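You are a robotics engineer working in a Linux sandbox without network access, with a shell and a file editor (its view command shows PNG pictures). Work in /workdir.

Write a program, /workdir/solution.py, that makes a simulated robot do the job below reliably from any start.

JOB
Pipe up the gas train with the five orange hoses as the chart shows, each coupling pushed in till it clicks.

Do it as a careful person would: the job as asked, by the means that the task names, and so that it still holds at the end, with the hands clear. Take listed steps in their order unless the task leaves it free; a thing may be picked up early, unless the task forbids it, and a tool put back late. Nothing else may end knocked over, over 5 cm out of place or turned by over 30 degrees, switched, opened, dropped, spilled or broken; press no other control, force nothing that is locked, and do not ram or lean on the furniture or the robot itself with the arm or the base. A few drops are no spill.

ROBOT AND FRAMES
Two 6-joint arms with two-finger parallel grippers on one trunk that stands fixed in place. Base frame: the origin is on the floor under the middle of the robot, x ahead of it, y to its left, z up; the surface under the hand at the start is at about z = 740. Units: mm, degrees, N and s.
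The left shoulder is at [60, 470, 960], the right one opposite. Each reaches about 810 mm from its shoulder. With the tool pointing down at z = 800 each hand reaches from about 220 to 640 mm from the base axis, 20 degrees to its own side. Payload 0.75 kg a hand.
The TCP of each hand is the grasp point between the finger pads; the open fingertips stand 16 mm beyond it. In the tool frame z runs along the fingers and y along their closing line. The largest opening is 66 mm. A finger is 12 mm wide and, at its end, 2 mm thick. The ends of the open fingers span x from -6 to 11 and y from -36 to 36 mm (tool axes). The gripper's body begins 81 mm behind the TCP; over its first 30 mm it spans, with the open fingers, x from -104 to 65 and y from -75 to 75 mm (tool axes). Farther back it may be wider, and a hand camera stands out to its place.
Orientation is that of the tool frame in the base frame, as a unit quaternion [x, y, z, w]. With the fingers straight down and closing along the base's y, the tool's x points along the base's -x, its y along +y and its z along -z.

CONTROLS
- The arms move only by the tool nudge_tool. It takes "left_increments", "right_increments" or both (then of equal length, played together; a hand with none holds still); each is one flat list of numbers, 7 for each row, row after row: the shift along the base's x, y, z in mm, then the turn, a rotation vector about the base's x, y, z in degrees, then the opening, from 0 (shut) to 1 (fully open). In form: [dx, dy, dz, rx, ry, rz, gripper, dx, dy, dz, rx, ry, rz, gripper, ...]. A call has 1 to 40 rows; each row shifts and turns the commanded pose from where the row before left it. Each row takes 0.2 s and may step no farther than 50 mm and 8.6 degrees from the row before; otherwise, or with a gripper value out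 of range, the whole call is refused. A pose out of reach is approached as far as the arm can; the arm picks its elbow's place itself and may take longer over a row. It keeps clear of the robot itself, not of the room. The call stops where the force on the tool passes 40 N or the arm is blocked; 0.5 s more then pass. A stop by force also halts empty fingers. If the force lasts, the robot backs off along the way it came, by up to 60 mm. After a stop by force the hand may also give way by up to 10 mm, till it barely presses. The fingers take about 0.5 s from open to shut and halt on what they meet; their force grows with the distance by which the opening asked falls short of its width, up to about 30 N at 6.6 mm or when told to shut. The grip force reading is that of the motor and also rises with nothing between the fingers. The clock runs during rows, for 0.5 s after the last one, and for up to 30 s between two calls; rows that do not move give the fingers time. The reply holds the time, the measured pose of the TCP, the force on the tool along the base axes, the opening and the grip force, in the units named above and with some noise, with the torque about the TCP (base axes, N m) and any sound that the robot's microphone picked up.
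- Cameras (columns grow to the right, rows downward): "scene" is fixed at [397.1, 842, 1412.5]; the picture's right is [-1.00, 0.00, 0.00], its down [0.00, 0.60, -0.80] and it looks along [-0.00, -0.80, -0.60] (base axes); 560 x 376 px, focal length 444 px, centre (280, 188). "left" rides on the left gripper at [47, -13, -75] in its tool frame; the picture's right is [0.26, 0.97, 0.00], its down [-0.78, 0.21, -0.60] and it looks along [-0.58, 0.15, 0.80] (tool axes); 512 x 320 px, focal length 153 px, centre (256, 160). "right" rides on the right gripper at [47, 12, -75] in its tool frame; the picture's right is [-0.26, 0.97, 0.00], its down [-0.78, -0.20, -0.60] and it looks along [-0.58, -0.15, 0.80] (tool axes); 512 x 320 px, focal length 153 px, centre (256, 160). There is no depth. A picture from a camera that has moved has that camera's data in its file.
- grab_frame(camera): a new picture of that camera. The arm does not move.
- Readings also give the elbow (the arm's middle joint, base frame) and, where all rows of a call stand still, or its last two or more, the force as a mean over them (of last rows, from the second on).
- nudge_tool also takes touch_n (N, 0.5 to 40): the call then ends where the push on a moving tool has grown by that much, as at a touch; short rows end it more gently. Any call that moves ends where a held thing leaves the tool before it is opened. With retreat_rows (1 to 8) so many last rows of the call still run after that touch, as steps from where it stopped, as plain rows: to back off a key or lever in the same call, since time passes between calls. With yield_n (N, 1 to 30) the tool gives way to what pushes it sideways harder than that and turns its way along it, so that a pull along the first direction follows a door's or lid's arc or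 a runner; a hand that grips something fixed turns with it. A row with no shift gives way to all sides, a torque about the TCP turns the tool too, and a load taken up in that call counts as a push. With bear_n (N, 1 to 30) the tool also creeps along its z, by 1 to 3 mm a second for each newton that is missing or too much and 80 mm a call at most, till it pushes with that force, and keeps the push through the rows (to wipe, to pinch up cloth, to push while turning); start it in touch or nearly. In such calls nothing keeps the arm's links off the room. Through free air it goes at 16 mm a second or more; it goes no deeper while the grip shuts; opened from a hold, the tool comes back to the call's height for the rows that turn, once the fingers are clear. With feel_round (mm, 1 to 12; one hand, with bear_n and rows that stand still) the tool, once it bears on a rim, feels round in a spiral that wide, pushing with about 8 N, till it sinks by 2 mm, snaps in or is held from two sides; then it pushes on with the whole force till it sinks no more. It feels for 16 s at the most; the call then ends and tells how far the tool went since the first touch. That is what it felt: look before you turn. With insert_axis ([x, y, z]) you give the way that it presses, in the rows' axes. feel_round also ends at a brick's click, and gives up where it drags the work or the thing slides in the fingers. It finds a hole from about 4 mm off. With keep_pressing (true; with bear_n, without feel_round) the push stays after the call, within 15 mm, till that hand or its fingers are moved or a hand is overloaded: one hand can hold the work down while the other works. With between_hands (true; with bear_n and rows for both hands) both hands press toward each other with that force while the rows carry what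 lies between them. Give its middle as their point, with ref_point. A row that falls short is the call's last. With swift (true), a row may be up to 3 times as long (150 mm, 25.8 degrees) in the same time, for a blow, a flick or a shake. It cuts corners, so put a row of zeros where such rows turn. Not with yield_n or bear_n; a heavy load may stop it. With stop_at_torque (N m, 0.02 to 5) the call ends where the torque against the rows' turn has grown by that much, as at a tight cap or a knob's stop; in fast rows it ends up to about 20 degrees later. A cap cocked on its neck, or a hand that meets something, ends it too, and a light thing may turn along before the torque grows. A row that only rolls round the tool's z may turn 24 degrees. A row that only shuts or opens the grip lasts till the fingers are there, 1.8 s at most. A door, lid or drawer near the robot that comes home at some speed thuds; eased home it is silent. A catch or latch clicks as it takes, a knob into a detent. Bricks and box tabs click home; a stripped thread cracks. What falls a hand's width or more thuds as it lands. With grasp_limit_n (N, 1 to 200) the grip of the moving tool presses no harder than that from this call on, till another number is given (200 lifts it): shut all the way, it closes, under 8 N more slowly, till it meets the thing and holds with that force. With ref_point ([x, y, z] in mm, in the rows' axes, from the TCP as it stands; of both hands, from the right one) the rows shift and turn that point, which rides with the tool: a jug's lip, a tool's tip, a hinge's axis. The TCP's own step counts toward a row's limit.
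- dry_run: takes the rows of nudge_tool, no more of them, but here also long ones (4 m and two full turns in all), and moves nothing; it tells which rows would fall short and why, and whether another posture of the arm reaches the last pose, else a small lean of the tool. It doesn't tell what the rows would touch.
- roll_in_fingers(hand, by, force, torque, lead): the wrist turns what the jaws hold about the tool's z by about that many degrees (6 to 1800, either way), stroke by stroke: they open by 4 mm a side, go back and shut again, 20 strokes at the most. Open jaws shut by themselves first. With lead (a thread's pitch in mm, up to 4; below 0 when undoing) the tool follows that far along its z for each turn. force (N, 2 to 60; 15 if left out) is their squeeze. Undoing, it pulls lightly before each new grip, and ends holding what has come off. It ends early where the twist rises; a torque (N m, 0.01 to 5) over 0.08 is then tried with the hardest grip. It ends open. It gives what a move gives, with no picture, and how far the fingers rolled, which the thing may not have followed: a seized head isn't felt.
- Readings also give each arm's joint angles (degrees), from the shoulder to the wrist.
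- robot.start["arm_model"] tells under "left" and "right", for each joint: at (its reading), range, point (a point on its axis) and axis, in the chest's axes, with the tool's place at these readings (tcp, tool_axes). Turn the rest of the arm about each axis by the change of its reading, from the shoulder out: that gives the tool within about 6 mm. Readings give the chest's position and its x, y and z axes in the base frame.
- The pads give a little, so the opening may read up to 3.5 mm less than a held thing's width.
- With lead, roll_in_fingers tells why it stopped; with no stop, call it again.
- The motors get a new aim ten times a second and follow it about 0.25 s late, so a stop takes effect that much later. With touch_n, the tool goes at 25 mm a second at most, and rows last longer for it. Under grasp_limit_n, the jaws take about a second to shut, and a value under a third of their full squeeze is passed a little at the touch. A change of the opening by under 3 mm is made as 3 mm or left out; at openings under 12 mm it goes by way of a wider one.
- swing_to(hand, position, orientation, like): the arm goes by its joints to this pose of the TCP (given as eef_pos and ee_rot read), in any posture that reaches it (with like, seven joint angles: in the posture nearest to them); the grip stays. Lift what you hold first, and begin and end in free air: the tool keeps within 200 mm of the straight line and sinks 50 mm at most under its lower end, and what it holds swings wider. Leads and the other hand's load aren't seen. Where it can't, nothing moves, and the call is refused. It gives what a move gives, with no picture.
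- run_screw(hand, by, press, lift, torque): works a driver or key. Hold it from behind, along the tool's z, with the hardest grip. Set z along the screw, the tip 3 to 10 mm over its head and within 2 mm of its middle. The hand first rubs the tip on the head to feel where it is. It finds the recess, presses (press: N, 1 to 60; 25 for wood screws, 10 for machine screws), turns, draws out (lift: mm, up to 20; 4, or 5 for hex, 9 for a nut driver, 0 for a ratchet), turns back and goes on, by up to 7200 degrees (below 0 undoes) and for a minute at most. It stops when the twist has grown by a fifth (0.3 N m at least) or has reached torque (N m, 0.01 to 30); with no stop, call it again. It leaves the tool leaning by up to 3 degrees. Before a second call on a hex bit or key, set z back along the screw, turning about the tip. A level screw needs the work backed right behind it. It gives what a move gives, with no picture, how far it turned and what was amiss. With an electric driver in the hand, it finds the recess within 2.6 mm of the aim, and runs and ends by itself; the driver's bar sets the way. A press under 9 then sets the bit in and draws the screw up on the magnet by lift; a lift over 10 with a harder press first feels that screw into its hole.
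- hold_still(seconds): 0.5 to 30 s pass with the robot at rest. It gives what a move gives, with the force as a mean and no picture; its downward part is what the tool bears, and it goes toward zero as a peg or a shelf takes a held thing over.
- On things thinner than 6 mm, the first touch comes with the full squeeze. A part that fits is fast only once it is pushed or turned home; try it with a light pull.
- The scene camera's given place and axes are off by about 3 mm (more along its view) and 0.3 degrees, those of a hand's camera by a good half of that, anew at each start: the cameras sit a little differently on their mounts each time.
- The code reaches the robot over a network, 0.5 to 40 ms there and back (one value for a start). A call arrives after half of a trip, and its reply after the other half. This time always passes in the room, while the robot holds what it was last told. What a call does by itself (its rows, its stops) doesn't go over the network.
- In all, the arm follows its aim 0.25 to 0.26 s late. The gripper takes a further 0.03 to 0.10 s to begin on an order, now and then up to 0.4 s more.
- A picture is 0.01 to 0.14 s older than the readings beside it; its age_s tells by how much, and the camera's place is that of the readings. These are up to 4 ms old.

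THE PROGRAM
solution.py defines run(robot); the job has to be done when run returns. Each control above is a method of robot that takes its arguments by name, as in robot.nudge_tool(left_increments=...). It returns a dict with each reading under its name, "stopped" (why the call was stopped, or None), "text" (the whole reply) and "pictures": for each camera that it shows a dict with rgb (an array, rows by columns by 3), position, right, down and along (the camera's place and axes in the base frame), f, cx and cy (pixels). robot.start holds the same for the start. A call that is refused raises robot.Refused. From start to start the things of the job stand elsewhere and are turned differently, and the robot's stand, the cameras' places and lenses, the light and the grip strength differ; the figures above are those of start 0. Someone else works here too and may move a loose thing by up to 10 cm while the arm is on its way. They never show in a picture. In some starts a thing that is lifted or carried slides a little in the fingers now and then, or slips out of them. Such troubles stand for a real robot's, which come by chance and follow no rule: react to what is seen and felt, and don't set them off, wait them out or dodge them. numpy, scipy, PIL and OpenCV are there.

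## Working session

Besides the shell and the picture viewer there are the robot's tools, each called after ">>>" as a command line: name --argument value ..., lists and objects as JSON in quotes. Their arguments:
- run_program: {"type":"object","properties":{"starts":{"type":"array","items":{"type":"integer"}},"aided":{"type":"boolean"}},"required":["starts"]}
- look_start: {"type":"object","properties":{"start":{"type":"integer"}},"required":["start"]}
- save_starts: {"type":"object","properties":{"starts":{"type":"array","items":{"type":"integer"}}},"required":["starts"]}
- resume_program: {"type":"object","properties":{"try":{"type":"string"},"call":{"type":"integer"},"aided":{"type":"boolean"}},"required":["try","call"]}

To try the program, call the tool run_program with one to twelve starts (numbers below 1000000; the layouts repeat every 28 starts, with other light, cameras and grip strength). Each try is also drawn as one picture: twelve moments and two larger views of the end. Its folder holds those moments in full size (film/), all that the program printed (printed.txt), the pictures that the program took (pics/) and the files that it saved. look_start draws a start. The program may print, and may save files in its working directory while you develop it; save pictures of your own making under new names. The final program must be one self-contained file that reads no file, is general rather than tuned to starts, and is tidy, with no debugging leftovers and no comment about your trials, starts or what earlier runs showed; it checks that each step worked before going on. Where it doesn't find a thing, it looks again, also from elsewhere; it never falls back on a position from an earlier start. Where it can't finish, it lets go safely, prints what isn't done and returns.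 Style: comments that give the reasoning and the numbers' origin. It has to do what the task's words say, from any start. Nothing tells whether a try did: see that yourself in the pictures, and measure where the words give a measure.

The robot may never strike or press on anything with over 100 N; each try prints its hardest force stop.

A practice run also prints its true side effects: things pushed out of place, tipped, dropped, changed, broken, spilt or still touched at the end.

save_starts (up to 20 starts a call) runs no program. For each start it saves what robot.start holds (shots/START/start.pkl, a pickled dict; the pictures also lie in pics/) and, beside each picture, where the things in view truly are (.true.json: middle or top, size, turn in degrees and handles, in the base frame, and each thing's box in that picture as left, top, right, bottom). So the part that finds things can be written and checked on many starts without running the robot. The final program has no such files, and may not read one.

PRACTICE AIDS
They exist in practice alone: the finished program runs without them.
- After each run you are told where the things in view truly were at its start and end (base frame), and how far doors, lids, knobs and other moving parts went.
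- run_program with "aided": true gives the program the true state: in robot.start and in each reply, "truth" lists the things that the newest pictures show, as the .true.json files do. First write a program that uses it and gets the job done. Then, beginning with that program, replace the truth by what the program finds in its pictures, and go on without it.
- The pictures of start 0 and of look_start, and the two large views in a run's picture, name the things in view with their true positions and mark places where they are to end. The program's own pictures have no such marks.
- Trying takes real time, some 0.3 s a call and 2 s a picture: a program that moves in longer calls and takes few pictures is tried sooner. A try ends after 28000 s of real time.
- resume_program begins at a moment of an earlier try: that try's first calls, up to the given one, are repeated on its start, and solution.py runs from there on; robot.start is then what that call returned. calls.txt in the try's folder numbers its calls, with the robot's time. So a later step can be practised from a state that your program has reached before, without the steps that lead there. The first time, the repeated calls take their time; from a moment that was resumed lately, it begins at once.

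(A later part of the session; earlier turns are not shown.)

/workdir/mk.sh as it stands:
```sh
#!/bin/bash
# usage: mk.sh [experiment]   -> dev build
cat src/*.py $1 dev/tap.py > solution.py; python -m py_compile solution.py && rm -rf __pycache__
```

```bash
cd /workdir && cat src/c_find.py
```

```text
# ---------------------------------------------------------------- finding couplings

class CouplingModel:
    """The edges of nut, stem and sleeve. The nut has flats toward its y axis."""
    PLAIN, SLEEVE, BEVEL, REAR = range(4)
    FAINT = .08  # in the hand's shadow the nut is nearly as grey as the table

    def outline(self, eye, coarse):
        """The edges that show from the eye. A coarse fit leaves out the faint ones on the nut's faces."""
        edges, toward = Outline(), level(eye)
        side, distance = np.cross(UP, toward), norm(eye[:2])
        shade = 6.5 * eye[2] / max(distance, 1)  # how much of stem or sleeve the nut hides
        for s in (1, -1):
            out = s * side + toward * 4 / distance
            along = np.linspace(1.5, TIP - NUT_HALF - 2.5, 6)
            edges.add(out * STEM_RADIUS + np.outer(NUT_HALF + along, UP), UP, out, self.PLAIN, along > -shade)
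            along = np.linspace(.12, .88, 5) * SLEEVE_LENGTH
            radii = np.interp(along, [0, SLEEVE_LENGTH], SLEEVE_RADII)
            edges.add(np.outer(radii, out) - np.outer(NUT_HALF + along, UP), UP, out, self.SLEEVE, along > shade)
        angles = np.linspace(-.6, .6, 5)
        rim = np.outer(np.cos(angles), toward) * np.sign(TIP - eye[2]) + np.outer(np.sin(angles), side)
        edges.add(rim * (STEM_RADIUS - .7) + UP * TIP, np.cross(UP, rim), UP, self.PLAIN)
        corners = np.array([heading(k * 60 * DEG) for k in range(6)]) * NUT_CORNER
        middles = (corners + np.roll(corners, -1, 0)) / 2
        facing = ((eye - middles) * middles).sum(1) > .06 * norm(eye) * NUT_FLAT
        for k in range(6):
            inner = facing[k] and facing[k - 1]
            edges.add(corners[k] + np.outer(np.linspace(-.8, .8, 5) * NUT_HALF, UP), UP, unit(corners[k]),
                      self.PLAIN, (facing[k] or facing[k - 1]) and not (inner and coarse))
            flat = unit(corners[(k + 1) % 6] - corners[k])
            points = middles[k] + np.outer([-2.3, 0, 2.3], flat)
            free = abs(points @ side) > SLEEVE_RADII[0] + .5
            edges.add(points + UP * NUT_HALF, flat, UP, self.PLAIN, facing[k] | free & (eye[2] > NUT_HALF))
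            edges.add(points - UP * (NUT_HALF - NUT_BEVEL), flat, -UP, self.BEVEL, facing[k] and not coarse)
            edges.add(points * (1 - NUT_BEVEL / NUT_FLAT) - UP * NUT_HALF, flat, -UP, self.REAR,
                      free & ~facing[k] if eye[2] < -NUT_HALF else facing[k])
        return edges.arrays()

    def likely(self, view, kinds, line, brightening):
        """The nut's rear bevel catches the light. Taking one of its edges for the other would
        misjudge the nut's length, and so its distance, by 2 per cent."""
        orange = sample(view.orange, line)
        inside, outside, kinds = orange[:, :-8], orange[:, 8:], kinds[:, None]
        return np.select([kinds == self.SLEEVE, kinds == self.BEVEL, kinds == self.REAR],
                         [inside * (1 - outside), brightening > 0, brightening < 0], 1 - inside)


class Coupling:
    """A coupling's place: the nut's centre, and its frame, whose z is the way the stem points."""

    def __init__(self, centre, axis, flat=UP):
        across = unit(np.cross(flat + [1e-3, 2e-3, 0], axis))
        self.centre, self.frame = centre, np.c_[across, np.cross(axis, across), axis]
        self.score, self.trouble = 0., 0.  # how surely it is seen, and how awkwardly it lies

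    @property
    def tip(self):
        return self.centre + self.axis * TIP

    @property
    def axis(self):
        return self.frame[:, 2]

    @property
    def lying(self):
        return self.centre[2] < TABLE + 22 and abs(self.axis[2]) < .35

    def moved(self, origin, axes):
        """The same coupling, given in a frame that has this origin and these axes."""
        return Coupling(origin + axes @ self.centre, axes @ self.axis, axes @ self.frame[:, 1])

    def within(self, origin, axes):
        """The same coupling as seen from such a frame."""
        return self.moved(-origin @ axes, axes.T)

    def fit(self, views, shift, spin, reach=4, axes=np.eye(3)):
        """A copy refined by the edges in the views; its score is the share of edges found. shift and
        spin (degrees) are the doubts in its place and turn: one number, or one for each of the axes."""
        prior = np.zeros((6, 6))
        prior[:3, :3] = axes * np.square(shift) @ axes.T
        prior[3:, 3:] = axes * np.square(spin) @ axes.T * DEG**2 + np.outer(self.axis, self.axis) * (6 * DEG)**2
        schedule = [step for step in [(9, 4.5), (6, 2.5), (4, 1.5), (3, .8), (2, .5), (2, .5)] if step[0] <= reach]
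        x, _, kinds, found = fit_edges(views, CouplingModel(), self.centre, self.frame, self.centre, prior, schedule)
        found = found[kinds != CouplingModel.BEVEL]  # it shows only from close by
        fitted = Coupling(self.centre + x[:3], *(turn(x[3:]) @ self.frame).T[:0:-1])
        fitted.score = found.mean() if len(found) else 0.
        return fitted

    def fit_any_roll(self, *how):
        """The same where it is not known which way the nut's flats face."""
        return surest(Coupling(self.centre, self.axis, turn(self.axis * roll * DEG) @ self.frame[:, 1]).fit(*how)
                      for roll in (0, 15, 30, 45))

    def laid(self):
        """Flat on the table, if it seems nearly so: the table tells better than a picture."""
        if abs(self.centre[2] - TABLE - NUT_FLAT) > 4 or abs(self.axis[2]) > .2:
            return self
        return Coupling(self.centre * [1, 1, 0] + UP * (TABLE + NUT_FLAT), level(self.axis))


def surest(couplings):
    return max(couplings, key=lambda c: c.score, default=None)


# Probes around the place where the hose enters the nut: mm toward the tip, and across.
PROBES = np.array([[-3, 0], [-8, 0], [-14, 0], [-21, 0],  # hose
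                   [4, 3], [4, -3], [11, 3], [11, -3], [18, 3], [18, -3],  # nut
                   [4, 13], [4, -13], [16, 13], [16, -13], [28, 7], [28, -7], [-7, 10], [-7, -10]], np.float32)


def end_score(view, pixels, along, across):
    """How much the picture looks like a hose ending in a nut, from 0 to 1. along and across are
    the pixel steps of a millimetre. The hose's own red tells how bright white is just there."""
    probes = pixels[..., None, :] + PROBES[:, :1] * along[..., None, :] + PROBES[:, 1:] * across[..., None, :]
    orange, pale = sample(view.orange, probes), sample(view.pale, probes)
    white = sample(view.red, probes[..., :4, :]).mean(-1) + .02
    nut, around = pale[..., 4:10].mean(-1) / white, pale[..., 10:] / white[..., None]
    contrast = ramp(abs(nut[..., None] - around) - .14, .2).mean(-1)
    return (orange[..., :4].mean(-1)**2 * (1 - orange[..., 4:10].mean(-1))**3 * (1 - orange[..., 10:].mean(-1))**2
            * ramp(nut - .68, .55) * (.2 + .8 * contrast))


def coupling_score(views, centres, axes):
    """The views' joint support for couplings at these places; near views that see them side-on count most."""
    support, weights = 0, .3
    for view in views:
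        rears, sight = centres - axes * NUT_HALF, unit(centres - view.eye)
        pixels, normal = view.project(rears), np.cross(axes, sight)
        along, across = view.project(rears + axes) - pixels, view.project(rears + unit(normal)) - pixels
        shown = view.sees(centres) & view.sees(rears - axes * 12)
        weight = shown * np.minimum(2 * norm(along, axis=-1), 1) * norm(normal, axis=-1)
        support, weights = support + weight * end_score(view, pixels, along, across), weights + weight
    return support / weights


def hose_ends(view):
    """Pixels and picture directions of all that looks like a hose's end."""
    solid = (view.orange > .5).astype(np.uint8)
    rim = cv2.morphologyEx(solid, cv2.MORPH_GRADIENT, np.ones((2, 2), np.uint8)) > 0
    hose_red = cv2.dilate(view.red * solid, np.ones((3, 3), np.uint8))
    bright = cv2.dilate(view.pale, np.ones((5, 5), np.uint8)) > .5 * hose_red
    pixels = np.argwhere(rim & bright & (view.clear > 0))[:, ::-1].astype(np.float32)
    # The hose's width gives the scale; its direction is sought.
    radius = cv2.dilate(cv2.distanceTransform(solid, cv2.DIST_L2, 3), np.ones((9, 9), np.uint8))
    scale = np.maximum(sample(radius, pixels) - .3, 1.1)[:, None, None] / SLEEVE_RADII[1]
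    ways = np.array([heading(a)[:2] for a in np.arange(24) * 15 * DEG], np.float32)
    scores = np.max([end_score(view, pixels[:, None], ways * scale * size, ways[:, ::-1] * [-1, 1] * scale)
                     for size in (.6, 1.)], 0) if len(pixels) else np.zeros((0, 1))
    ends = []
    for k in np.argsort(-scores.max(1)):
        if scores[k].max() < .3 or len(ends) == 24:
            break
        way = ways[scores[k].argmax()]
        if all(norm(pixels[k] - p) > 12 * scale[k].item() or way @ w < 0 for p, w in ends):
            ends.append((pixels[k], way))
    return ends


def find_couplings(views, allowed):
    """Couplings in the region where allowed(points) holds, best first.

    A hose end in one picture leaves a distance and a slant open. Either it lies on the table, or
    the other views settle them; the edges decide between the two.
    """
    guesses, slants = [], np.linspace(-48, 48, 9)[:, None] * DEG
    for view in views:
        for pixel, way in hose_ends(view):
            ray = view.ray(pixel)
            sideways = unit(view.ray(pixel + way) - ray)
            rears = view.eye + np.outer(np.arange(70, 1500, 4), ray)
            rears = rears[allowed(rears) & (rears[:, 2] > TABLE + 12)]
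            slanted = np.cos(slants) * sideways + np.sin(slants) * ray
            slanted = slanted[slanted[:, 2] < .2]  # a loose end does not point up
            options = [((rears[:, None] + slanted * NUT_HALF).reshape(-1, 3), np.tile(slanted, (len(rears), 1)), False)]
            if ray[2] < -.2:
                rears = view.eye + np.outer((TABLE + NUT_FLAT + np.array([0, 4, 8, 12]) - view.eye[2]) / ray[2], ray)
                rears, flat = rears[allowed(rears)], unit(sideways - ray * sideways[2] / ray[2])
                options.append((rears + flat * NUT_HALF, np.tile(flat, (len(rears), 1)), True))
            for centres, axes, lying in options:
                if len(centres):
                    scores = coupling_score(views, centres, axes) - lying * .006 * (centres[:, 2] - TABLE - NUT_FLAT)
                    guesses.append((scores.max(), lying, Coupling(centres[scores.argmax()], axes[scores.argmax()])))
    found, tried = [], []
    for score, lying, c in sorted(guesses, key=lambda guess: -guess[0]):
        if score > .25 and not any(lying == other and norm(c.centre - at) < 6 for at, other in tried):
            tried.append((c.centre, lying))
            c = c.fit(views, (3, 3, 1.5), (4, 4, 12)) if lying else c.fit_any_roll(views, 3, 12)
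            c.score = np.sqrt(coupling_score(views, c.centre, c.axis)) * ramp(c.score - .4, .5) * (1 if lying else .75)
            found.append(c)

    def echoes(c, other):
        """Whether c is the other again, or is in the air just where some picture shows the other."""
        apart = c.centre - other.centre
        in_line = any(norm(np.cross(apart, unit(other.centre - view.eye))) < NUT_FLAT for view in views)
        return norm(apart) < 13 or in_line and not c.lying

    kept = []
    for c in sorted(found, key=lambda c: -c.score):
        if c.score > .2 and not any(echoes(c, other) for other in kept):
            kept.append(c)
    return kept


def sleeve_foot(view, top):
    """The height over a socket at which a grey nut gives way to an orange sleeve, or None. Of all
    a coupling's edges this one is the surest, whatever is behind it and however it leans."""
    heights, toward = np.arange(6, 44, .25), view.eye - top
    grid = top + heights[:, None, None] * UP + np.arange(-6, 6.1, .5)[:, None] * unit(np.cross(UP, toward))
    red, _, blue = np.moveaxis(sample(view.image, view.project(grid)), -1, 0)
    warmth = cv2.blur((red - blue) / (red + blue + 10), (9, 1))[:, 4:-4]
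    below, above = [np.array([warmth[k + a:k + b].mean(0) for k in range(40, 124)]) for a, b in ((-32, 0), (0, 24))]
    k, column = np.unravel_index((above - below - abs(below)).argmax(), above.shape)
    profile = warmth[k + 20:k + 60, column]
    low, high = profile[:8].mean(), profile[-8:].mean()
    orange = sample(view.orange, view.project(grid[k + 48:k + 68, column + 2:column + 7])).mean()
    if high - low < .25 or low > .2 or orange < .4:  # else it is a label on the chart
        return None
    height = heights[k + 60] - .25 * np.clip((profile - low) / (high - low), 0, 1).sum()
    slope = (toward[2] - height) / norm(toward[:2])  # what shows is the near rim of sleeve or nut
    blur = .8 * norm(toward) / view.focal  # the bright nut spreads by nearly a pixel
    return height + slope * (SLEEVE_RADII[0] if slope > 0 else NUT_FLAT) - blur


def standing(views, top):
    """How high a nut stands over the socket at top, to about 0.5 mm, or None if the views show none there."""
    feet = [foot for foot in (sleeve_foot(view, top) for view in views) if foot is not None]
    if not feet:
        return None
    gap = np.mean(feet) - 2 * NUT_HALF
    c = Coupling(top + UP * (NUT_HALF + gap), -UP, heading(0)).fit_any_roll(views, (1, 1, .7), 3)
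    print("   standing %.2f gap %.1f" % (c.score, gap)) #D
    return gap if c.score > .3 and gap > -2.5 else None


def refind(coupling, view, radius):
    """The coupling as a near view shows it, within radius of where it was thought to be, or None.
    One view says little about distance, so that stays near the old estimate, or the table's."""
    normal = UP if coupling.lying else unit(coupling.centre - view.eye)
    side = unit(np.cross(normal, coupling.axis))
    ticks = np.arange(-radius, radius + .1, 2.)
    u, v, angle = [g.reshape(-1, 1) for g in np.meshgrid(ticks, ticks, np.arange(-30, 31, 10) * DEG)]
    centres, axes = coupling.centre + u * side + v * np.cross(side, normal), turn(angle * normal) @ coupling.axis
    scores = coupling_score([view], centres, axes) * np.exp(-(u**2 + v**2) / (2 * radius)**2 - angle**2 / 2)[:, 0]
    best = scores.argmax()
    moved = Coupling(centres[best], axes[best], coupling.frame[:, 1])
    guesses, tries, doubts = [(coupling, 3, 0), (moved, 8, .06)], [], np.c_[side, np.cross(normal, side), normal]
    if coupling.lying and moved.laid() is moved:  # it seems to rest on a hose, but may be on the table after all
        sight = moved.centre - view.eye
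        on_table = view.eye + sight * (TABLE + NUT_FLAT - view.eye[2]) / sight[2]
        guesses.append((Coupling(on_table, level(moved.axis)), 8, .02))
    for c, spin, handicap in guesses:
        c = c.laid().fit_any_roll([view], (2.5, 2.5, 1 if c.laid() is not c else 2), (2, 2, spin), 6, doubts)
        support = coupling_score([view], c.centre, c.axis)
        c.score = (c.score + .5 * support - handicap) * (support > .08)
        tries.append(c)
    best = surest(tries)
    print("   refind %.2f" % scores.max(), [round(c.score, 2) for c in tries], best.centre - coupling.centre, best.axis, coupling.axis) #D
    return best if best.score > .5 else None


def hose_gaps(view):
    """Each pixel's distance from a hose. Far off, a hose is two pixels wide and loses its colour,
    but it is still more orange than what lies around it."""
    light = np.log(cv2.GaussianBlur(view.image, (0, 0), .6) + 15)
    warmth = np.clip((light[..., :2] - light[..., 1:]) * [1.5, 1.2] * 60 + 128, 0, 255)
    around = np.dstack([cv2.medianBlur(warmth[..., k].astype(np.uint8), 15) for k in range(2)])
    thin = ((warmth - around).min(2) > 6.5) & (view.value > .15)
    return cv2.distanceTransform((~thin & (view.orange < .3)).astype(np.uint8), cv2.DIST_L2, 3)


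def trace(views, coupling, hanging):
    """Follow a hose in the views from this coupling to its other one.

    A beam search lays smooth curves of the hose's length, 10 mm at a time, and keeps those that run
    on orange in most views. Returns the curve, the other coupling and how well the views bear them out.
    """
    step, beam, length = 10., 500, SPAN - 2 * NUT_HALF
    gaps = [hose_gaps(view) for view in views]
    bends = np.array([[0., 0.]] + [heading(k * 2 * np.pi / count)[:2] * size
                                   for size, count in ((.12, 6), (.27, 10), (.5, 12)) for k in range(count)])

    def misfit(points):
        """0 on the hose and 1 well off it, over the views; what a view can't see counts half. On the
        table, where one view is enough to fix a place, such a view has little say."""
        seen = np.array([view.sees(points) for view in views])
        off = [sample(gap, view.project(points)) * view.depth(points) / view.focal / 5
               for view, gap in zip(views, gaps)]
        return np.average(np.where(seen, np.minimum(off, 1), .5), 0, np.where(seen | hanging, 1, .15))

    def unlikely(points, ways, left):
        """A hanging hose comes down from among the finished ones; a loose one lies low and about straight."""
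        if hanging:
            return np.maximum(points[..., 2] - SOCKET_TOP - .7 * left, 0) / 30
        straightness = (ways * unit(points - coupling.centre)).sum(-1)
        return np.maximum(points[..., 2] - TABLE - 10, 0) / 60 + 6 * (1 - straightness)

    ways, costs, best = np.array([-coupling.axis]), np.zeros(1), (np.inf,)
    curves = np.array([coupling.centre + np.outer([NUT_HALF, NUT_HALF + step], ways[0])])
    for count in range(2, int((length + 30) / step)):
        side = unit(np.cross(ways, [.36, .48, .8]))
        onward = unit(ways[:, None] + bends[:, :1] * side[:, None] + bends[:, 1:] * np.cross(ways, side)[:, None])
        points = curves[:, -1:] + step * onward
        total = (costs[:, None] + misfit(points) + .9 * (bends**2).sum(1)
                 + np.maximum(TABLE + 2 - points[..., 2], 0) / 3 + unlikely(points, onward, length - count * step))
        points, onward, total = points.reshape(-1, 3), onward.reshape(-1, 3), total.ravel()
        order = np.argsort(total)[:beam * 8]
        cells = np.c_[points[order] / 4, onward[order] * 4].round()  # alike curves would crowd out the rest
        order = order[np.sort(np.unique(cells, axis=0, return_index=True)[1])[:beam]]
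        curves = np.concatenate([curves[order // len(bends)], points[order, None]], 1)
        ways, costs = onward[order], total[order]
        for past in (-3, 0, 3) if count * step > length - 20 else ():
            centres = curves[:, -1] + ways * (NUT_HALF + past)
            merit = (costs / count - .4 * coupling_score(views, centres, ways)
                     + .15 * ((count * step + past - length) / 20)**2)
            k = merit.argmin()
            best = min(best, (merit[k], curves[k], Coupling(centres[k], ways[k])), key=lambda b: b[0])
    return best[1], best[2].fit(views, 3, 8), 1 - misfit(best[1]).mean()


def stretch(curve, lengths):
    """Points of a curve, and its directions there, at these lengths along it."""
    marks = np.r_[0, np.cumsum(norm(np.diff(curve, axis=0), axis=1))]
    behind, points, ahead = [np.stack([np.interp(np.add(lengths, d), marks, x) for x in curve.T], -1)
                             for d in (-8, 0, 8)]
    return points, unit(ahead - behind)


class Hose(NamedTuple):
    """A loose hose: its curve from tip to tip, the couplings found on it, and how surely it is seen."""
    curve: np.ndarray
    ends: list
    quality: float


def find_hoses(views, allowed):
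    """The loose hoses, each followed from the surer of its couplings."""
    hoses = []
    for c in find_couplings(views, allowed):
        own = [hose for hose in hoses if len(hose.ends) == 1 and norm(hose.curve[-1] - c.tip) < 25]
        if own:
            own[0].ends.append(c)
        elif c.score > .3:
            curve, other, quality = trace(views, c, hanging=False)
            hoses.append(Hose(np.vstack([c.tip, curve[:-1], other.centre, other.tip]), [c], quality))
    return hoses


def dimming(view, curve, lengths):
    """The share by which a hose's bright crest fades over these lengths along it, or None if that
    does not show. The crest is the way along the hose whose dimmest point is brightest."""
    bare = TIP + NUT_HALF + SLEEVE_LENGTH
    points, ways = stretch(curve, np.arange(max(lengths[0] - 12, bare), min(lengths[-1] + 12, bare + HOSE_LENGTH - 8)))
    if len(points) < 12:
        return .1  # only its nut is there, which either hides the other hose or does not
    if not view.sees(points).all():
        return None
    band = points[:, None] + np.arange(-6, 6.1, .4)[:, None] * unit(np.cross(ways, UP))[:, None]
    glow = sample(view.red - view.pale, view.project(band))
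    crest = glow[0]
    for row in glow[1:]:
        crest = np.minimum(row, np.max([crest, np.r_[crest[1:], 0], np.r_[0, crest[:-1]]], 0))
    return 1 - crest.max() / max(min(glow[:4].max(), glow[-4:].max()), .01)


def crossing(views, hose, other):
    """Where two hoses meet and the chance that the first lies under the second; None if they don't.
    The lower one is dimmed there by the upper one's shadow, though only by some 5 per cent."""
    lengths = np.arange(0, SPAN + 2 * TIP, 2.)
    points, others = stretch(hose.curve, lengths)[0], stretch(other.curve, lengths)[0]
    near = norm(points[:, None, :2] - others[:, :2], axis=2) < 8
    if not near.any():
        return None
    dims = [(dimming(view, hose.curve, lengths[near.any(1)]), dimming(view, other.curve, lengths[near.any(0)]))
            for view in views]
    lead = [own - others for own, others in dims if own is not None and others is not None]
    return points[near.any(1)].mean(0), .1 + .8 * ramp(np.mean(lead or [0]), .12)


def awkwardness(coupling, hose, hoses, views, edge):
    """A cost for beginning with this coupling: for doubt, for things where the fingers would come
    down, and for hoses on top. These slide down the lifted one to its far end, swinging about their
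    own end, and must not go over the table's edge (its x). A hose that is near it comes first."""
    across = unit(np.cross(coupling.axis, UP))
    fingers = coupling.centre - UP * 2 + [a * coupling.axis + b * across
                                          for a in (-12, -4, 4) for b in (-17, -12, 12, 17)]
    shown = np.array([view.sees(fingers) for view in views])
    orange = (shown * [sample(view.orange, view.project(fingers)) for view in views]).sum(0) / (shown.sum(0) + .5)
    cost = (6 * orange.max() + 4 * (not coupling.lying) + 8 * (coupling.centre[2] > TABLE + 50)
            + 6 * max(.7 - coupling.score, 0) + 15 * max(.75 - hose.quality, 0)
            - 3 * (hose.curve[:, 0].min() < edge + 20))
    far = hose.curve[-1 if coupling is hose.ends[0] else 0]
    for other in (other for other in hoses if other is not hose and other.quality > .65):
        cost += 3 * any(norm(fingers - c.centre, axis=1).min() < 13 for c in other.ends)
        place, under = crossing(views, hose, other) or (far, 0)
        for pivot in other.curve[[0, -1]]:
            swung = pivot + unit(far - pivot) * SPAN
            cost += under * (2 + 10 * ramp(norm(pivot - place) - SPAN / 2, 150) * ramp(edge + 20 - swung[0], 100))
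    return cost


def confirmed(guess, views):
    """A coupling as near views bear it out, or None. In the hand's shadow its nut may be as grey as
    the table, so the edges count more than its whiteness."""
    if not views:
        return None
    c = guess.fit_any_roll(views, 3, 8, 6)
    print("   close", len(views), c.centre, c.axis, "%.2f %.2f" % (c.score, coupling_score(views, c.centre, c.axis))) #D
    return c if c.score + .5 * coupling_score(views, c.centre, c.axis) > .45 else None
```

```bash
cd /workdir && cat tmp/pics.py; cat tmp/lib2.py; cat tmp/g.sh; cat tmp/replay.py; ls tmp/rp | head; head -c 1500 runs/037_start59986/calls.txt; echo; ls runs/037_start59986/film
```

```text
exec(open('/workdir/tmp/lib.py').read())
def showpics(run,a,b,cols=4,s=1,step=1,only=None):
    fs=[f for f in sorted(glob.glob(f'/workdir/runs/{run}/pics/*.png')) if a<=int(os.path.basename(f)[:3])<=b][::step]
    if only: fs=[f for f in fs if int(os.path.basename(f)[:3]) in only]
    ims=[]
    for f in fs:
        im=cv2.resize(np.array(Image.open(f).convert('RGB')),None,fx=s,fy=s,interpolation=cv2.INTER_CUBIC);cv2.putText(im,os.path.basename(f)[:-4],(5,im.shape[0]-8),0,.6,(0,255,0),2);ims.append(im)
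    montage(ims,cols,'/workdir/tmp/a.png');print(len(ims))
if __name__=='__main__': showpics(sys.argv[1],int(sys.argv[2]),int(sys.argv[3]),*[eval(x) for x in sys.argv[4:]])
exec(open('/workdir/tmp/lib.py').read())
def fake(run,n):
    B={l['n']:l['before'] for l in loadlog(run) if 'call' in l}[n]
    st=pickle.load(open('/workdir/shots/0/start.pkl','rb'))
    j=Job(type('R',(),dict(start=st))());j.calibration.__dict__.update(B['cal']);j.room.__dict__.update(B['room']);return j
#!/bin/bash
# g.sh RUN : compact story of every start
for d in /workdir/runs/$1_start*; do echo "== $(basename $d)"; grep -E "${2:-MOVE|SEATED|Looking|Stopped|STOP|Trace|Error|REFUSED|Not done}" $d/out.txt | cut -c1-${3:-150}; done
import pickle,sys,cv2,numpy as np,importlib.util
run,s=sys.argv[1],sys.argv[1].split('start')[1]
sp=importlib.util.spec_from_file_location('fin',(sys.argv[2:] or ['/workdir/tmp/final.py'])[0]);m=importlib.util.module_from_spec(sp);sp.loader.exec_module(m)
L=[l for l in pickle.load(open(f'/workdir/runs/{run}/log.pkl','rb')) if 'call' in l]
class R:
    class Refused(Exception): pass
    start=pickle.load(open(f'/workdir/shots/{s}/start.pkl','rb'));k=0;worst=0
    def __getattr__(self,name):
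        def call(**kw):
            l=L[R.k];R.k+=1
            assert l['call']==name and set(kw)==set(l['kw']),('differs',R.k,name,l['call'])
            for a,v in kw.items():
                if isinstance(v,list):
                    assert len(v)==len(l['kw'][a]),('differs',R.k,a)
                    d=abs(np.array(v)-l['kw'][a]).max();R.worst=max(R.worst,d);assert d<.5,('differs',R.k,a,d)
            r=dict(l['r'])
            if 'pictures' in r: r['pictures']={c:{**p,'rgb':cv2.imdecode(p['png'],1)} for c,p in r['pictures'].items()}
            return r
        return call
try: m.run(R())
except AssertionError as e: print(e)
print(run,'matched',R.k,'of',len(L),'worst',R.worst)
log.pkl
out.txt
1 1.5 s swing_to
2 1.5 s grab_frame
3 2.9 s swing_to
4 2.9 s grab_frame
5 3.0 s grab_frame
6 5.3 s nudge_tool
7 7.5 s nudge_tool
8 7.5 s grab_frame
9 11.6 s nudge_tool
10 11.6 s grab_frame
11 13.6 s nudge_tool
12 13.7 s grab_frame
13 16.9 s nudge_tool
14 18.4 s nudge_tool
15 18.5 s grab_frame
16 22.3 s nudge_tool
17 22.3 s grab_frame
18 24.3 s nudge_tool
19 24.4 s grab_frame
20 26.0 s nudge_tool
21 26.0 s grab_frame
22 27.4 s nudge_tool
23 27.4 s grab_frame
24 29.9 s nudge_tool
25 32.2 s nudge_tool
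26 32.2 s grab_frame
27 33.6 s nudge_tool
28 33.7 s grab_frame
29 47.2 s nudge_tool
30 47.2 s grab_frame
31 48.6 s nudge_tool
32 48.6 s grab_frame
33 49.7 s nudge_tool
34 49.7 s grab_frame
35 50.8 s nudge_tool
36 52.4 s nudge_tool
37 53.9 s nudge_tool
38 54.0 s grab_frame
39 57.3 s nudge_tool
40 58.4 s swing_to
41 60.1 s nudge_tool
42 62.9 s nudge_tool
43 62.9 s grab_frame
44 64.8 s nudge_tool
45 65.0 s grab_frame
46 66.5 s nudge_tool
47 68.6 s nudge_tool
48 70.5 s nudge_tool
49 70.6 s grab_frame
50 72.7 s nudge_tool
51 74.6 s nudge_tool
52 76.8 s nudge_tool
53 78.3 s nudge_tool
54 79.6 s nudge_tool
55 81.2 s nudge_tool
56 82.3 s nudge_tool
57 83.9 s nudge_tool
58 85.4 s nudge_tool
59 86.8 s nudge_tool
60 88.7 s nudge_tool
61 90.1 s nudge_tool
62 90.1 s grab_frame
63 91.6 s nudge_tool
64 92.8 s nudge_tool
65 93.8 s swing_to
66 94.7 s swing_to
67 95.9 s nudge_tool
68 95.9 s grab_frame
69 98.9 s nudge_tool
70 99.0 s grab_frame
71 100.6 s nudge_tool
72 100.6 s grab_frame
73 100.7 s gr
00_0s.png
01_52s.png
02_99s.png
03_175s.png
04_257s.png
05_389s.png
06_553s.png
07_681s.png
08_762s.png
09_868s.png
10_964s.png
11_1029s.png
```

View /workdir/runs/037_start57996/film.png

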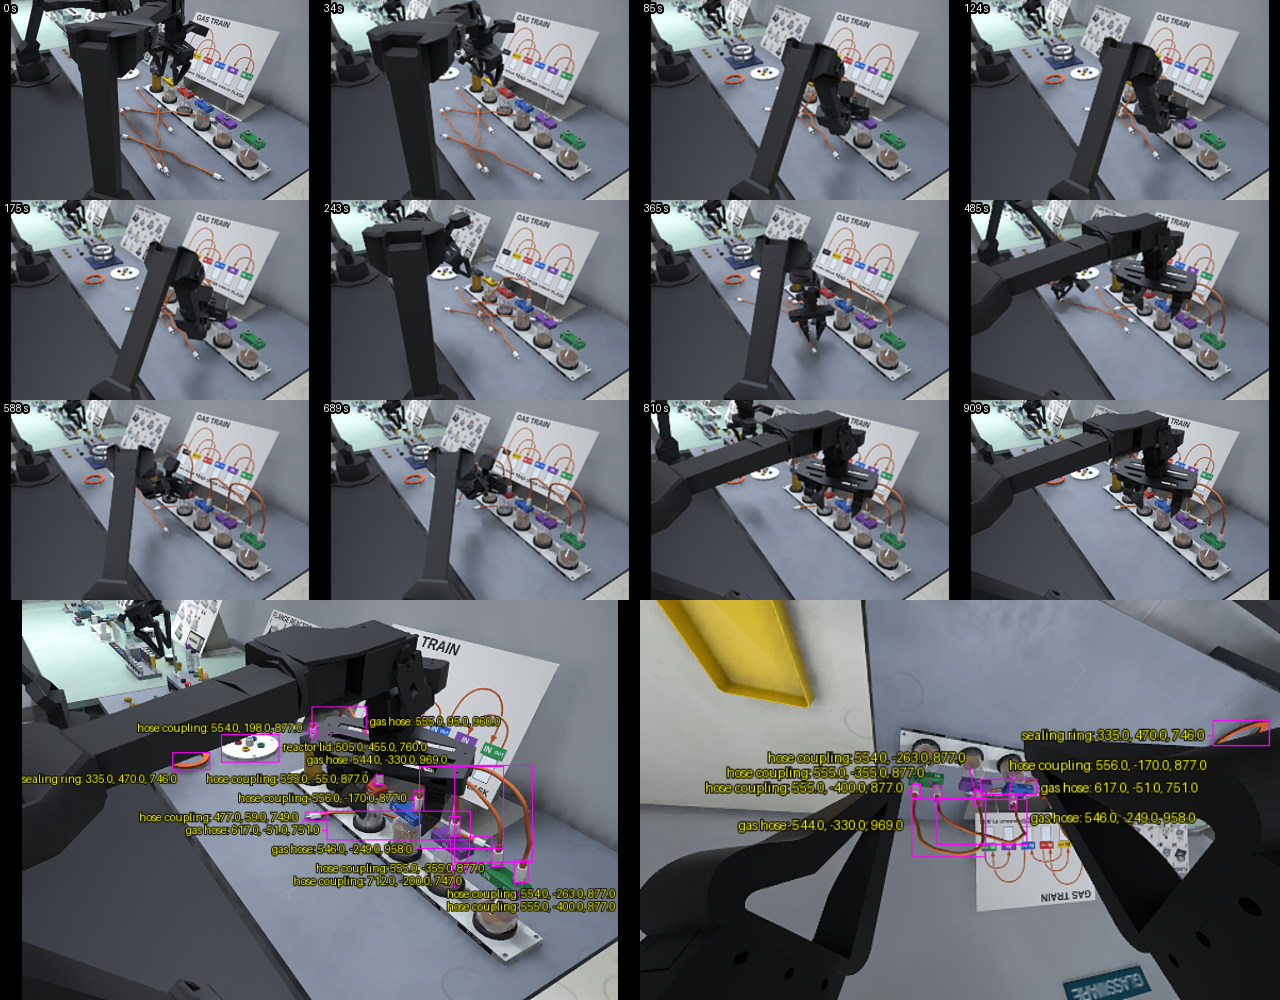

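View /workdir/runs/037_start69964/film.png

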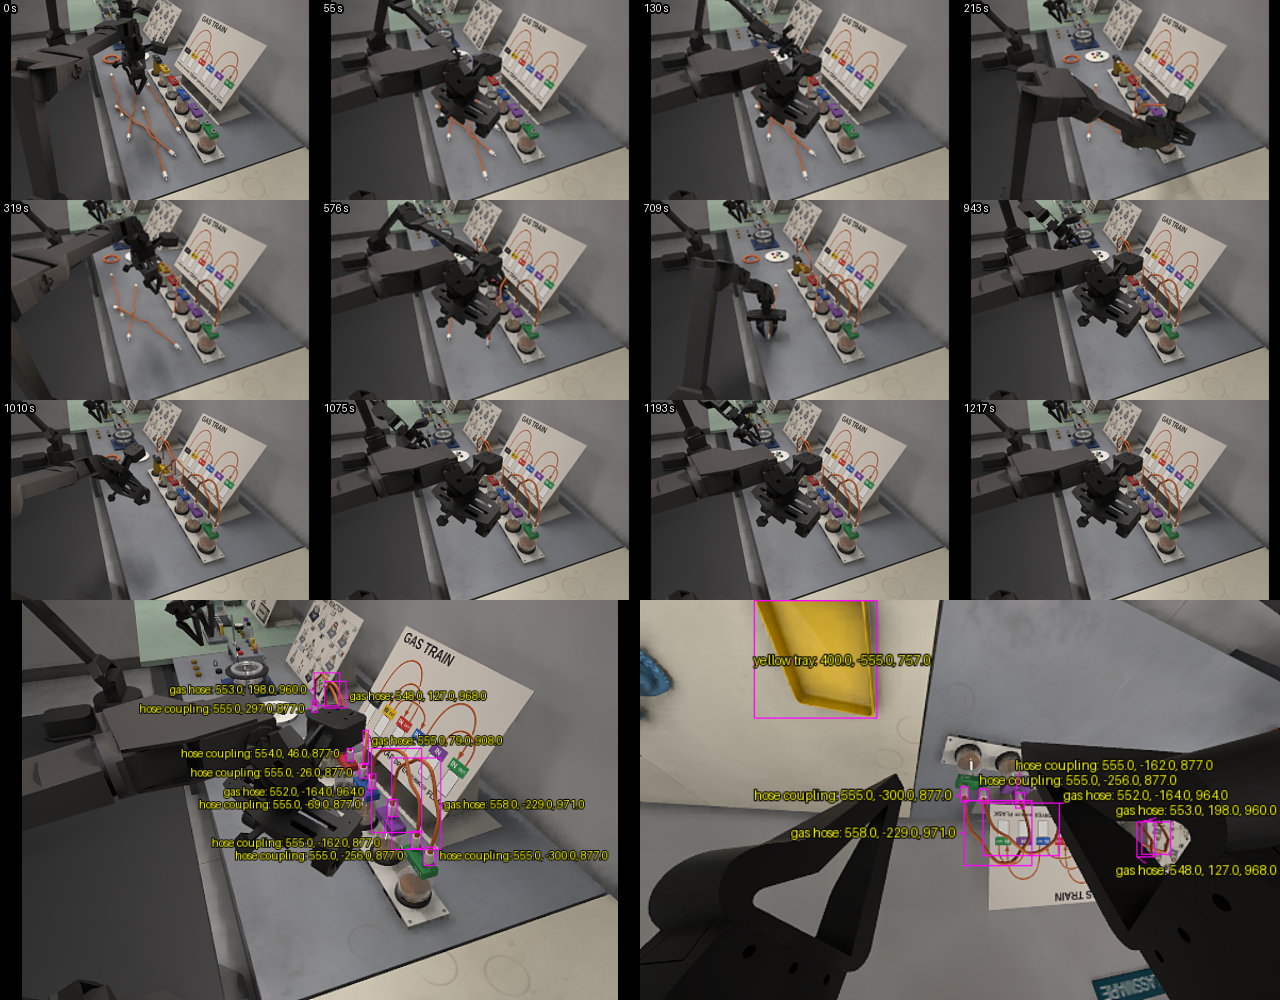

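```bash
cd /workdir && cp solution.py tmp/final_037.py && ./mk.sh && cat tmp/lib.py && sed -n 1,140p src/b_see.py
```

```text
import pickle, glob, sys, os, time, json
from PIL import Image
for _f in sorted(glob.glob('/workdir/src/*.py')): exec(compile(open(_f).read(), _f, 'exec'))
np.set_printoptions(precision=2, suppress=True, linewidth=190)
def loadlog(run):
    L = pickle.load(open(glob.glob(f'/workdir/runs/{run}/**/log.pkl', recursive=True)[0], 'rb'))
    return L
def pic(entry):
    c, p = next(iter(entry['r']['pictures'].items())); p = dict(p); p['rgb'] = cv2.imdecode(p['png'], 1); return c, p
def montage(ims, cols, out):
    h = max(i.shape[0] for i in ims); w = max(i.shape[1] for i in ims); rows = (len(ims) + cols - 1) // cols
    M = np.zeros((rows * h, cols * w, 3), np.uint8)
    for k, i in enumerate(ims): M[k // cols * h:k // cols * h + i.shape[0], k % cols * w:k % cols * w + i.shape[1]] = i
    Image.fromarray(M).save(out)
def dots(view, P, s=2, col=(0, 255, 0), im=None, r=1):
    if im is None: im = cv2.resize(np.clip(view.image,0,255).astype(np.uint8), None, fx=s, fy=s, interpolation=cv2.INTER_CUBIC)
    for p in view.project(np.atleast_2d(P)) * s:
        if abs(p).max() < 5000: cv2.circle(im, (int(p[0]), int(p[1])), r, col, -1)
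    return im
def calibrated(run):
    L=loadlog(run);rk=[l for l in L if l.get('note')=='rack'][0];last=None
    st=pickle.load(open('/workdir/shots/%s/start.pkl'%(int(run.split('start')[1])%28),'rb'))
    C=Calibration(st);C.begin(rk['o'],rk['R']);V=[]
    for l in L:
        if l.get('call')=='grab_frame':
            c,p=pic(l);v=View(p);q=np.array(last[c+'_joint angles'])[[0,1,3,4,5,6]]*DEG*JOINT_SIGN[c]
            C.adopt(v,c,q,last[c+'_grip_width']);C.update(v);V.append(v)
        elif 'call' in l: last=l['r']
    for v in V: C.place(v)
    return C,V
def true_couplings(s):
    T={}
    for f in glob.glob(f'/workdir/shots/{s}/pics/*.true.json'):
        for t in json.load(open(f))['things']:
            if t['name']=='hose coupling': T[tuple(t['centre'])]=t
    return list(T.values())
def views_of(run):
    """list of views, with .n call number, .truth, .notes (following notes)"""
    V=[];L=loadlog(run)
    for l in L:
        if l.get('call')=='grab_frame':
            c,p=pic(l);v=View(p);v.n=l['n'];v.cam=c;v.truth=l['r'].get('truth');v.notes=[];v.rack=None;V.append(v)
        elif l.get('note')=='view':
            v.eye,v.axes,v.pinned,v.clear,v.rack=l['eye'],l['axes'],l['pinned'],l['clear'].astype(np.float32),l['rack']
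        elif 'note' in l and V: v.notes.append(l)
    return V
def show(run,ns,cols=3,s=1):
    L={l['n']:l for l in loadlog(run) if l.get('call')=='grab_frame'}
    ns=[n for n in L if ns[0]<=n<=ns[1]] if isinstance(ns,tuple) else list(L)[ns:] if isinstance(ns,int) else ns
    ims=[]
    for n in ns:
        im=cv2.resize(pic(L[n])[1]['rgb'],None,fx=s,fy=s,interpolation=cv2.INTER_CUBIC);cv2.putText(im,str(n),(5,im.shape[0]-8),0,.6,(0,255,0),2);ims.append(im)
    montage(ims,cols,'/workdir/tmp/a.png')
def packed_views(run):
    """light records of the views of a run"""
    V=[]
    for l in loadlog(run):
        if l.get('call')=='grab_frame':
            c,p=next(iter(l['r']['pictures'].items()));V.append(dict(p=p,n=l['n'],cam=c,truth=l['r'].get('truth'),notes=[],rack=None,before=l['before']))
        elif l.get('note')=='view': V[-1].update(eye=l['eye'],axes=l['axes'],pinned=l['pinned'],clear=np.packbits(l['clear']),rack=l['rack'])
        elif 'note' in l and V: V[-1]['notes'].append(l)
    return V
def unpack(d):
    p=dict(d['p']);p['rgb']=cv2.imdecode(p['png'],1);v=View(p);v.n,v.cam,v.truth,v.rack=d['n'],d['cam'],d['truth'],d['rack']
    if 'eye' in d: v.eye,v.axes,v.pinned=d['eye'],d['axes'],d['pinned'];v.clear=np.unpackbits(d['clear'])[:v.clear.size].reshape(v.clear.shape).astype(np.float32)
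    return v
def true_hoses(truths):
    H={}
    for T in truths:
        cur=None
        for t in T or []:
            if t['name']=='gas hose':
                cur=next((h for h in H.values() if norm(np.array(h['centre'])-t['centre'])<6),None)
                if cur is None: cur=H[len(H)]=dict(t,ends=[])
            elif t['name']=='hose coupling' and cur is not None:
                if min(norm(np.array(c)-t['centre']) for c in cur['corners'])<45 and not any(norm(np.array(e['centre'])-t['centre'])<8 for e in cur['ends']): cur['ends'].append(t)
    return list(H.values())


# ---------------------------------------------------------------- the things of the job

# The rack, measured in the pictures. Its frame: y along the row of vessels, x away from the
# robot, origin on the floor under its middle.
TABLE, SOCKET_TOP, PITCH = 740., 866., 115.
TABLE_DEPTH = 345.  # from the rack to the table's front edge
HEAD_HALF, HEAD_BEVEL = np.array([16., 37., 9.1]), 2.5
RING_RADIUS, RING_HEIGHT, BORE_RADIUS = 9.35, 10., 3.5
VESSELS = ["NITROGEN", "WASHER", "TRAP", "DRYER", "BUBBLER", "FLASK"]  # from +y to -y
# Hue, its tolerance and the least saturation of each vessel's head; the first is black.
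HEAD_COLOURS = [None, (49, 10, .55), (358, 11, .45), (218, 16, .5), (275, 22, .35), (138, 28, .35)]
HEADS = np.array([[0, (2.5 - k) * PITCH, SOCKET_TOP - RING_HEIGHT - HEAD_HALF[2]] for k in range(6)])
PORTS = {f"{VESSELS[k]} {name}": np.array([0, HEADS[k, 1] + offset, SOCKET_TOP])
         for k, pairs in enumerate([[("OUT", 0)]] + [[("IN", 22), ("OUT", -22)]] * 3
                                   + [[("IN", 0)], [("IN", 22), ("OUT", -22)]])
         for name, offset in pairs}
# The chart's five arrows, each from an outlet to an inlet.
PAIRS = [("NITROGEN OUT", "TRAP IN"), ("TRAP OUT", "WASHER IN"), ("WASHER OUT", "DRYER IN"),
         ("DRYER OUT", "FLASK IN"), ("FLASK OUT", "BUBBLER IN")]

# A coupling, measured in close views. Its frame: origin in the middle of the white hex nut, z
# toward the stem's tip.
NUT_HALF, NUT_CORNER, NUT_FLAT, NUT_BEVEL = 11.1, 8.05, 7., .8
STEM_RADIUS, TIP = 3.3, 23.8
SLEEVE_LENGTH, SLEEVE_RADII, HOSE_RADIUS, HOSE_LENGTH = 11., (4.7, 3.9), 3.5, 320.
SPAN = HOSE_LENGTH + 2 * (SLEEVE_LENGTH + NUT_HALF)  # from nut to nut of a straight hose


# ---------------------------------------------------------------- pictures

def ramp(x, width):
    """A soft step from 0 to 1 around x = 0."""
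    return np.clip(x / width + .5, 0, 1).astype(np.float32)


def balanced(rgb):
    """The picture without its camera's colour cast. Most of the room is grey, and on average
    shows with 2 per cent more red and blue than green."""
    pixels = cv2.resize(rgb, None, fx=.25, fy=.25, interpolation=cv2.INTER_AREA).reshape(-1, 3).astype(np.float32)
    pixels = np.vstack([pixels[(pixels.min(1) > 70) & (pixels.max(1) < 245)], np.ones(3)])
    gains = np.clip([1.02, 1, 1.02] / np.median(pixels / pixels[:, 1:2], 0), .85, 1.15)
    return (rgb * gains).astype(np.float32)


class View:
    """A picture with its camera's place (eye) and axes (right, down, along as columns)."""

    def __init__(self, picture):
        self.image = balanced(picture["rgb"])
        self.size = np.array(self.image.shape[1::-1])
        self.focal, self.centre = picture["f"], np.array([picture["cx"], picture["cy"]])
        self.eye = np.array(picture["position"], float)
        self.axes = Rotation.from_matrix(np.c_[picture["right"], picture["down"], picture["along"]]).as_matrix()
        self.clear = np.ones(self.size[::-1], np.float32)  # where no finger is in the way
        smooth = cv2.GaussianBlur(self.image, (0, 0), .7) / 255
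        hue, self.saturation, self.value = cv2.split(cv2.cvtColor(smooth, cv2.COLOR_RGB2HSV))
        self.red, self.pale = smooth[..., 0].copy(), smooth.min(2)
        # The hoses' hue is 19 degrees; the red head's and the yellow head's lie over 11 from that.
        self.orange = ramp(11 - abs(hue - 19), 3) * ramp(self.saturation - .45, .12) * (self.value > .08)
        self.heads = [ramp(.45 - self.value, .1) * ramp(.35 - self.saturation, .1)]
        for centre, spread, least in HEAD_COLOURS[1:]:
            self.heads.append(ramp(spread - abs((hue - centre + 180) % 360 - 180), 4)
                              * ramp(self.saturation - least, .12) * (self.value > .06))

    def depth(self, points):
        return (points - self.eye) @ self.axes[:, 2]

    def project(self, points):
        local = (points - self.eye) @ self.axes
        return local[..., :2] / np.maximum(local[..., 2:], 1) * self.focal + self.centre

    def sees(self, points, border=3):
        """Whether points lie within the picture, and not behind a finger."""
        pixels = self.project(points)
        return ((self.depth(points) > 15) & (pixels > border).all(-1) & (pixels < self.size - border).all(-1)
                & (sample(self.clear, pixels) > .5))

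    def ray(self, pixels):
        flat = (np.asarray(pixels) - self.centre) / self.focal
        return unit(np.concatenate([flat, np.ones_like(flat[..., :1])], -1) @ self.axes.T)


def sample(image, pixels):
    """Image values at pixels of any shape (..., 2); zero outside the picture."""
    flat = (pixels.reshape(-1, 2) - .5).astype(np.float32)
    count = len(flat)
    flat = np.resize(flat, (count // 1024 + 1, 1024, 2))
    values = cv2.remap(image, flat, None, cv2.INTER_LINEAR)
    return values.reshape((-1,) + image.shape[2:])[:count].reshape(pixels.shape[:-1] + image.shape[2:])


class Outline:
    """Points on a model's visible edges, each with its tangent, outward direction and kind."""

    def __init__(self):
        self.parts = []

    def add(self, points, tangent, outward, kind, shown=True):
        points = np.atleast_2d(points)
        columns = [np.broadcast_to(c, (len(points), 3)) for c in (points, tangent, outward)]
        table = np.column_stack(columns + [np.full(len(points), kind)])
        self.parts.append(table[np.broadcast_to(shown, len(points))])

    def arrays(self):
        table = np.vstack(self.parts)
        return table[:, :3], table[:, 3:6], table[:, 6:9], table[:, 9].astype(int)


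def fit_edges(views, model, origin, axes, pivot, prior, schedule, x=np.zeros(6)):
    """Shift and turn (about pivot) a model till its outline lies on the pictures' edges.

    Each outline point weighs all edges within reach of it, the nearer and stronger the more; the
    schedule narrows reach and tolerance (pixels) step by step. prior is the covariance of the six
    numbers sought. Returns them, their information matrix and each kind's share of found edges.
    """
    hold = np.linalg.inv(prior)
    for reach, tolerance in schedule:
        spin = turn(x[3:])
        at, frame = pivot + x[:3] + spin @ (origin - pivot), spin @ axes
        rows = [edge_candidates(view, model, at, frame, pivot + x[:3], reach, tolerance > 2) for view in views]
        jac, offsets, strength, kinds = [np.concatenate(column) for column in zip(*rows)]
        step = np.zeros(6)
        for _ in range(6):
            weight = strength * np.exp(-.5 * ((offsets - (jac @ step)[:, None]) / tolerance)**2)
            total = weight.sum(1)
            target = (weight * offsets).sum(1) / (total + 1e-9)
            trust = total / (total + .15) / (3 * tolerance**2)  # neighbouring points err alike
            information = jac.T @ (jac * trust[:, None])
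            step = np.linalg.solve(information + hold, jac.T @ (trust * target) - hold @ x)
        x = x + step
    return x, information, kinds, np.minimum(total, 1)


def edge_candidates(view, model, origin, axes, pivot, reach, coarse):
    """For each outline point: how it moves across its edge with the model, and the places and
    strengths of the picture's edges on the line across."""
    points, tangents, outward, kinds = model.outline((view.eye - origin) @ axes, coarse)
    points = origin + points @ axes.T
```

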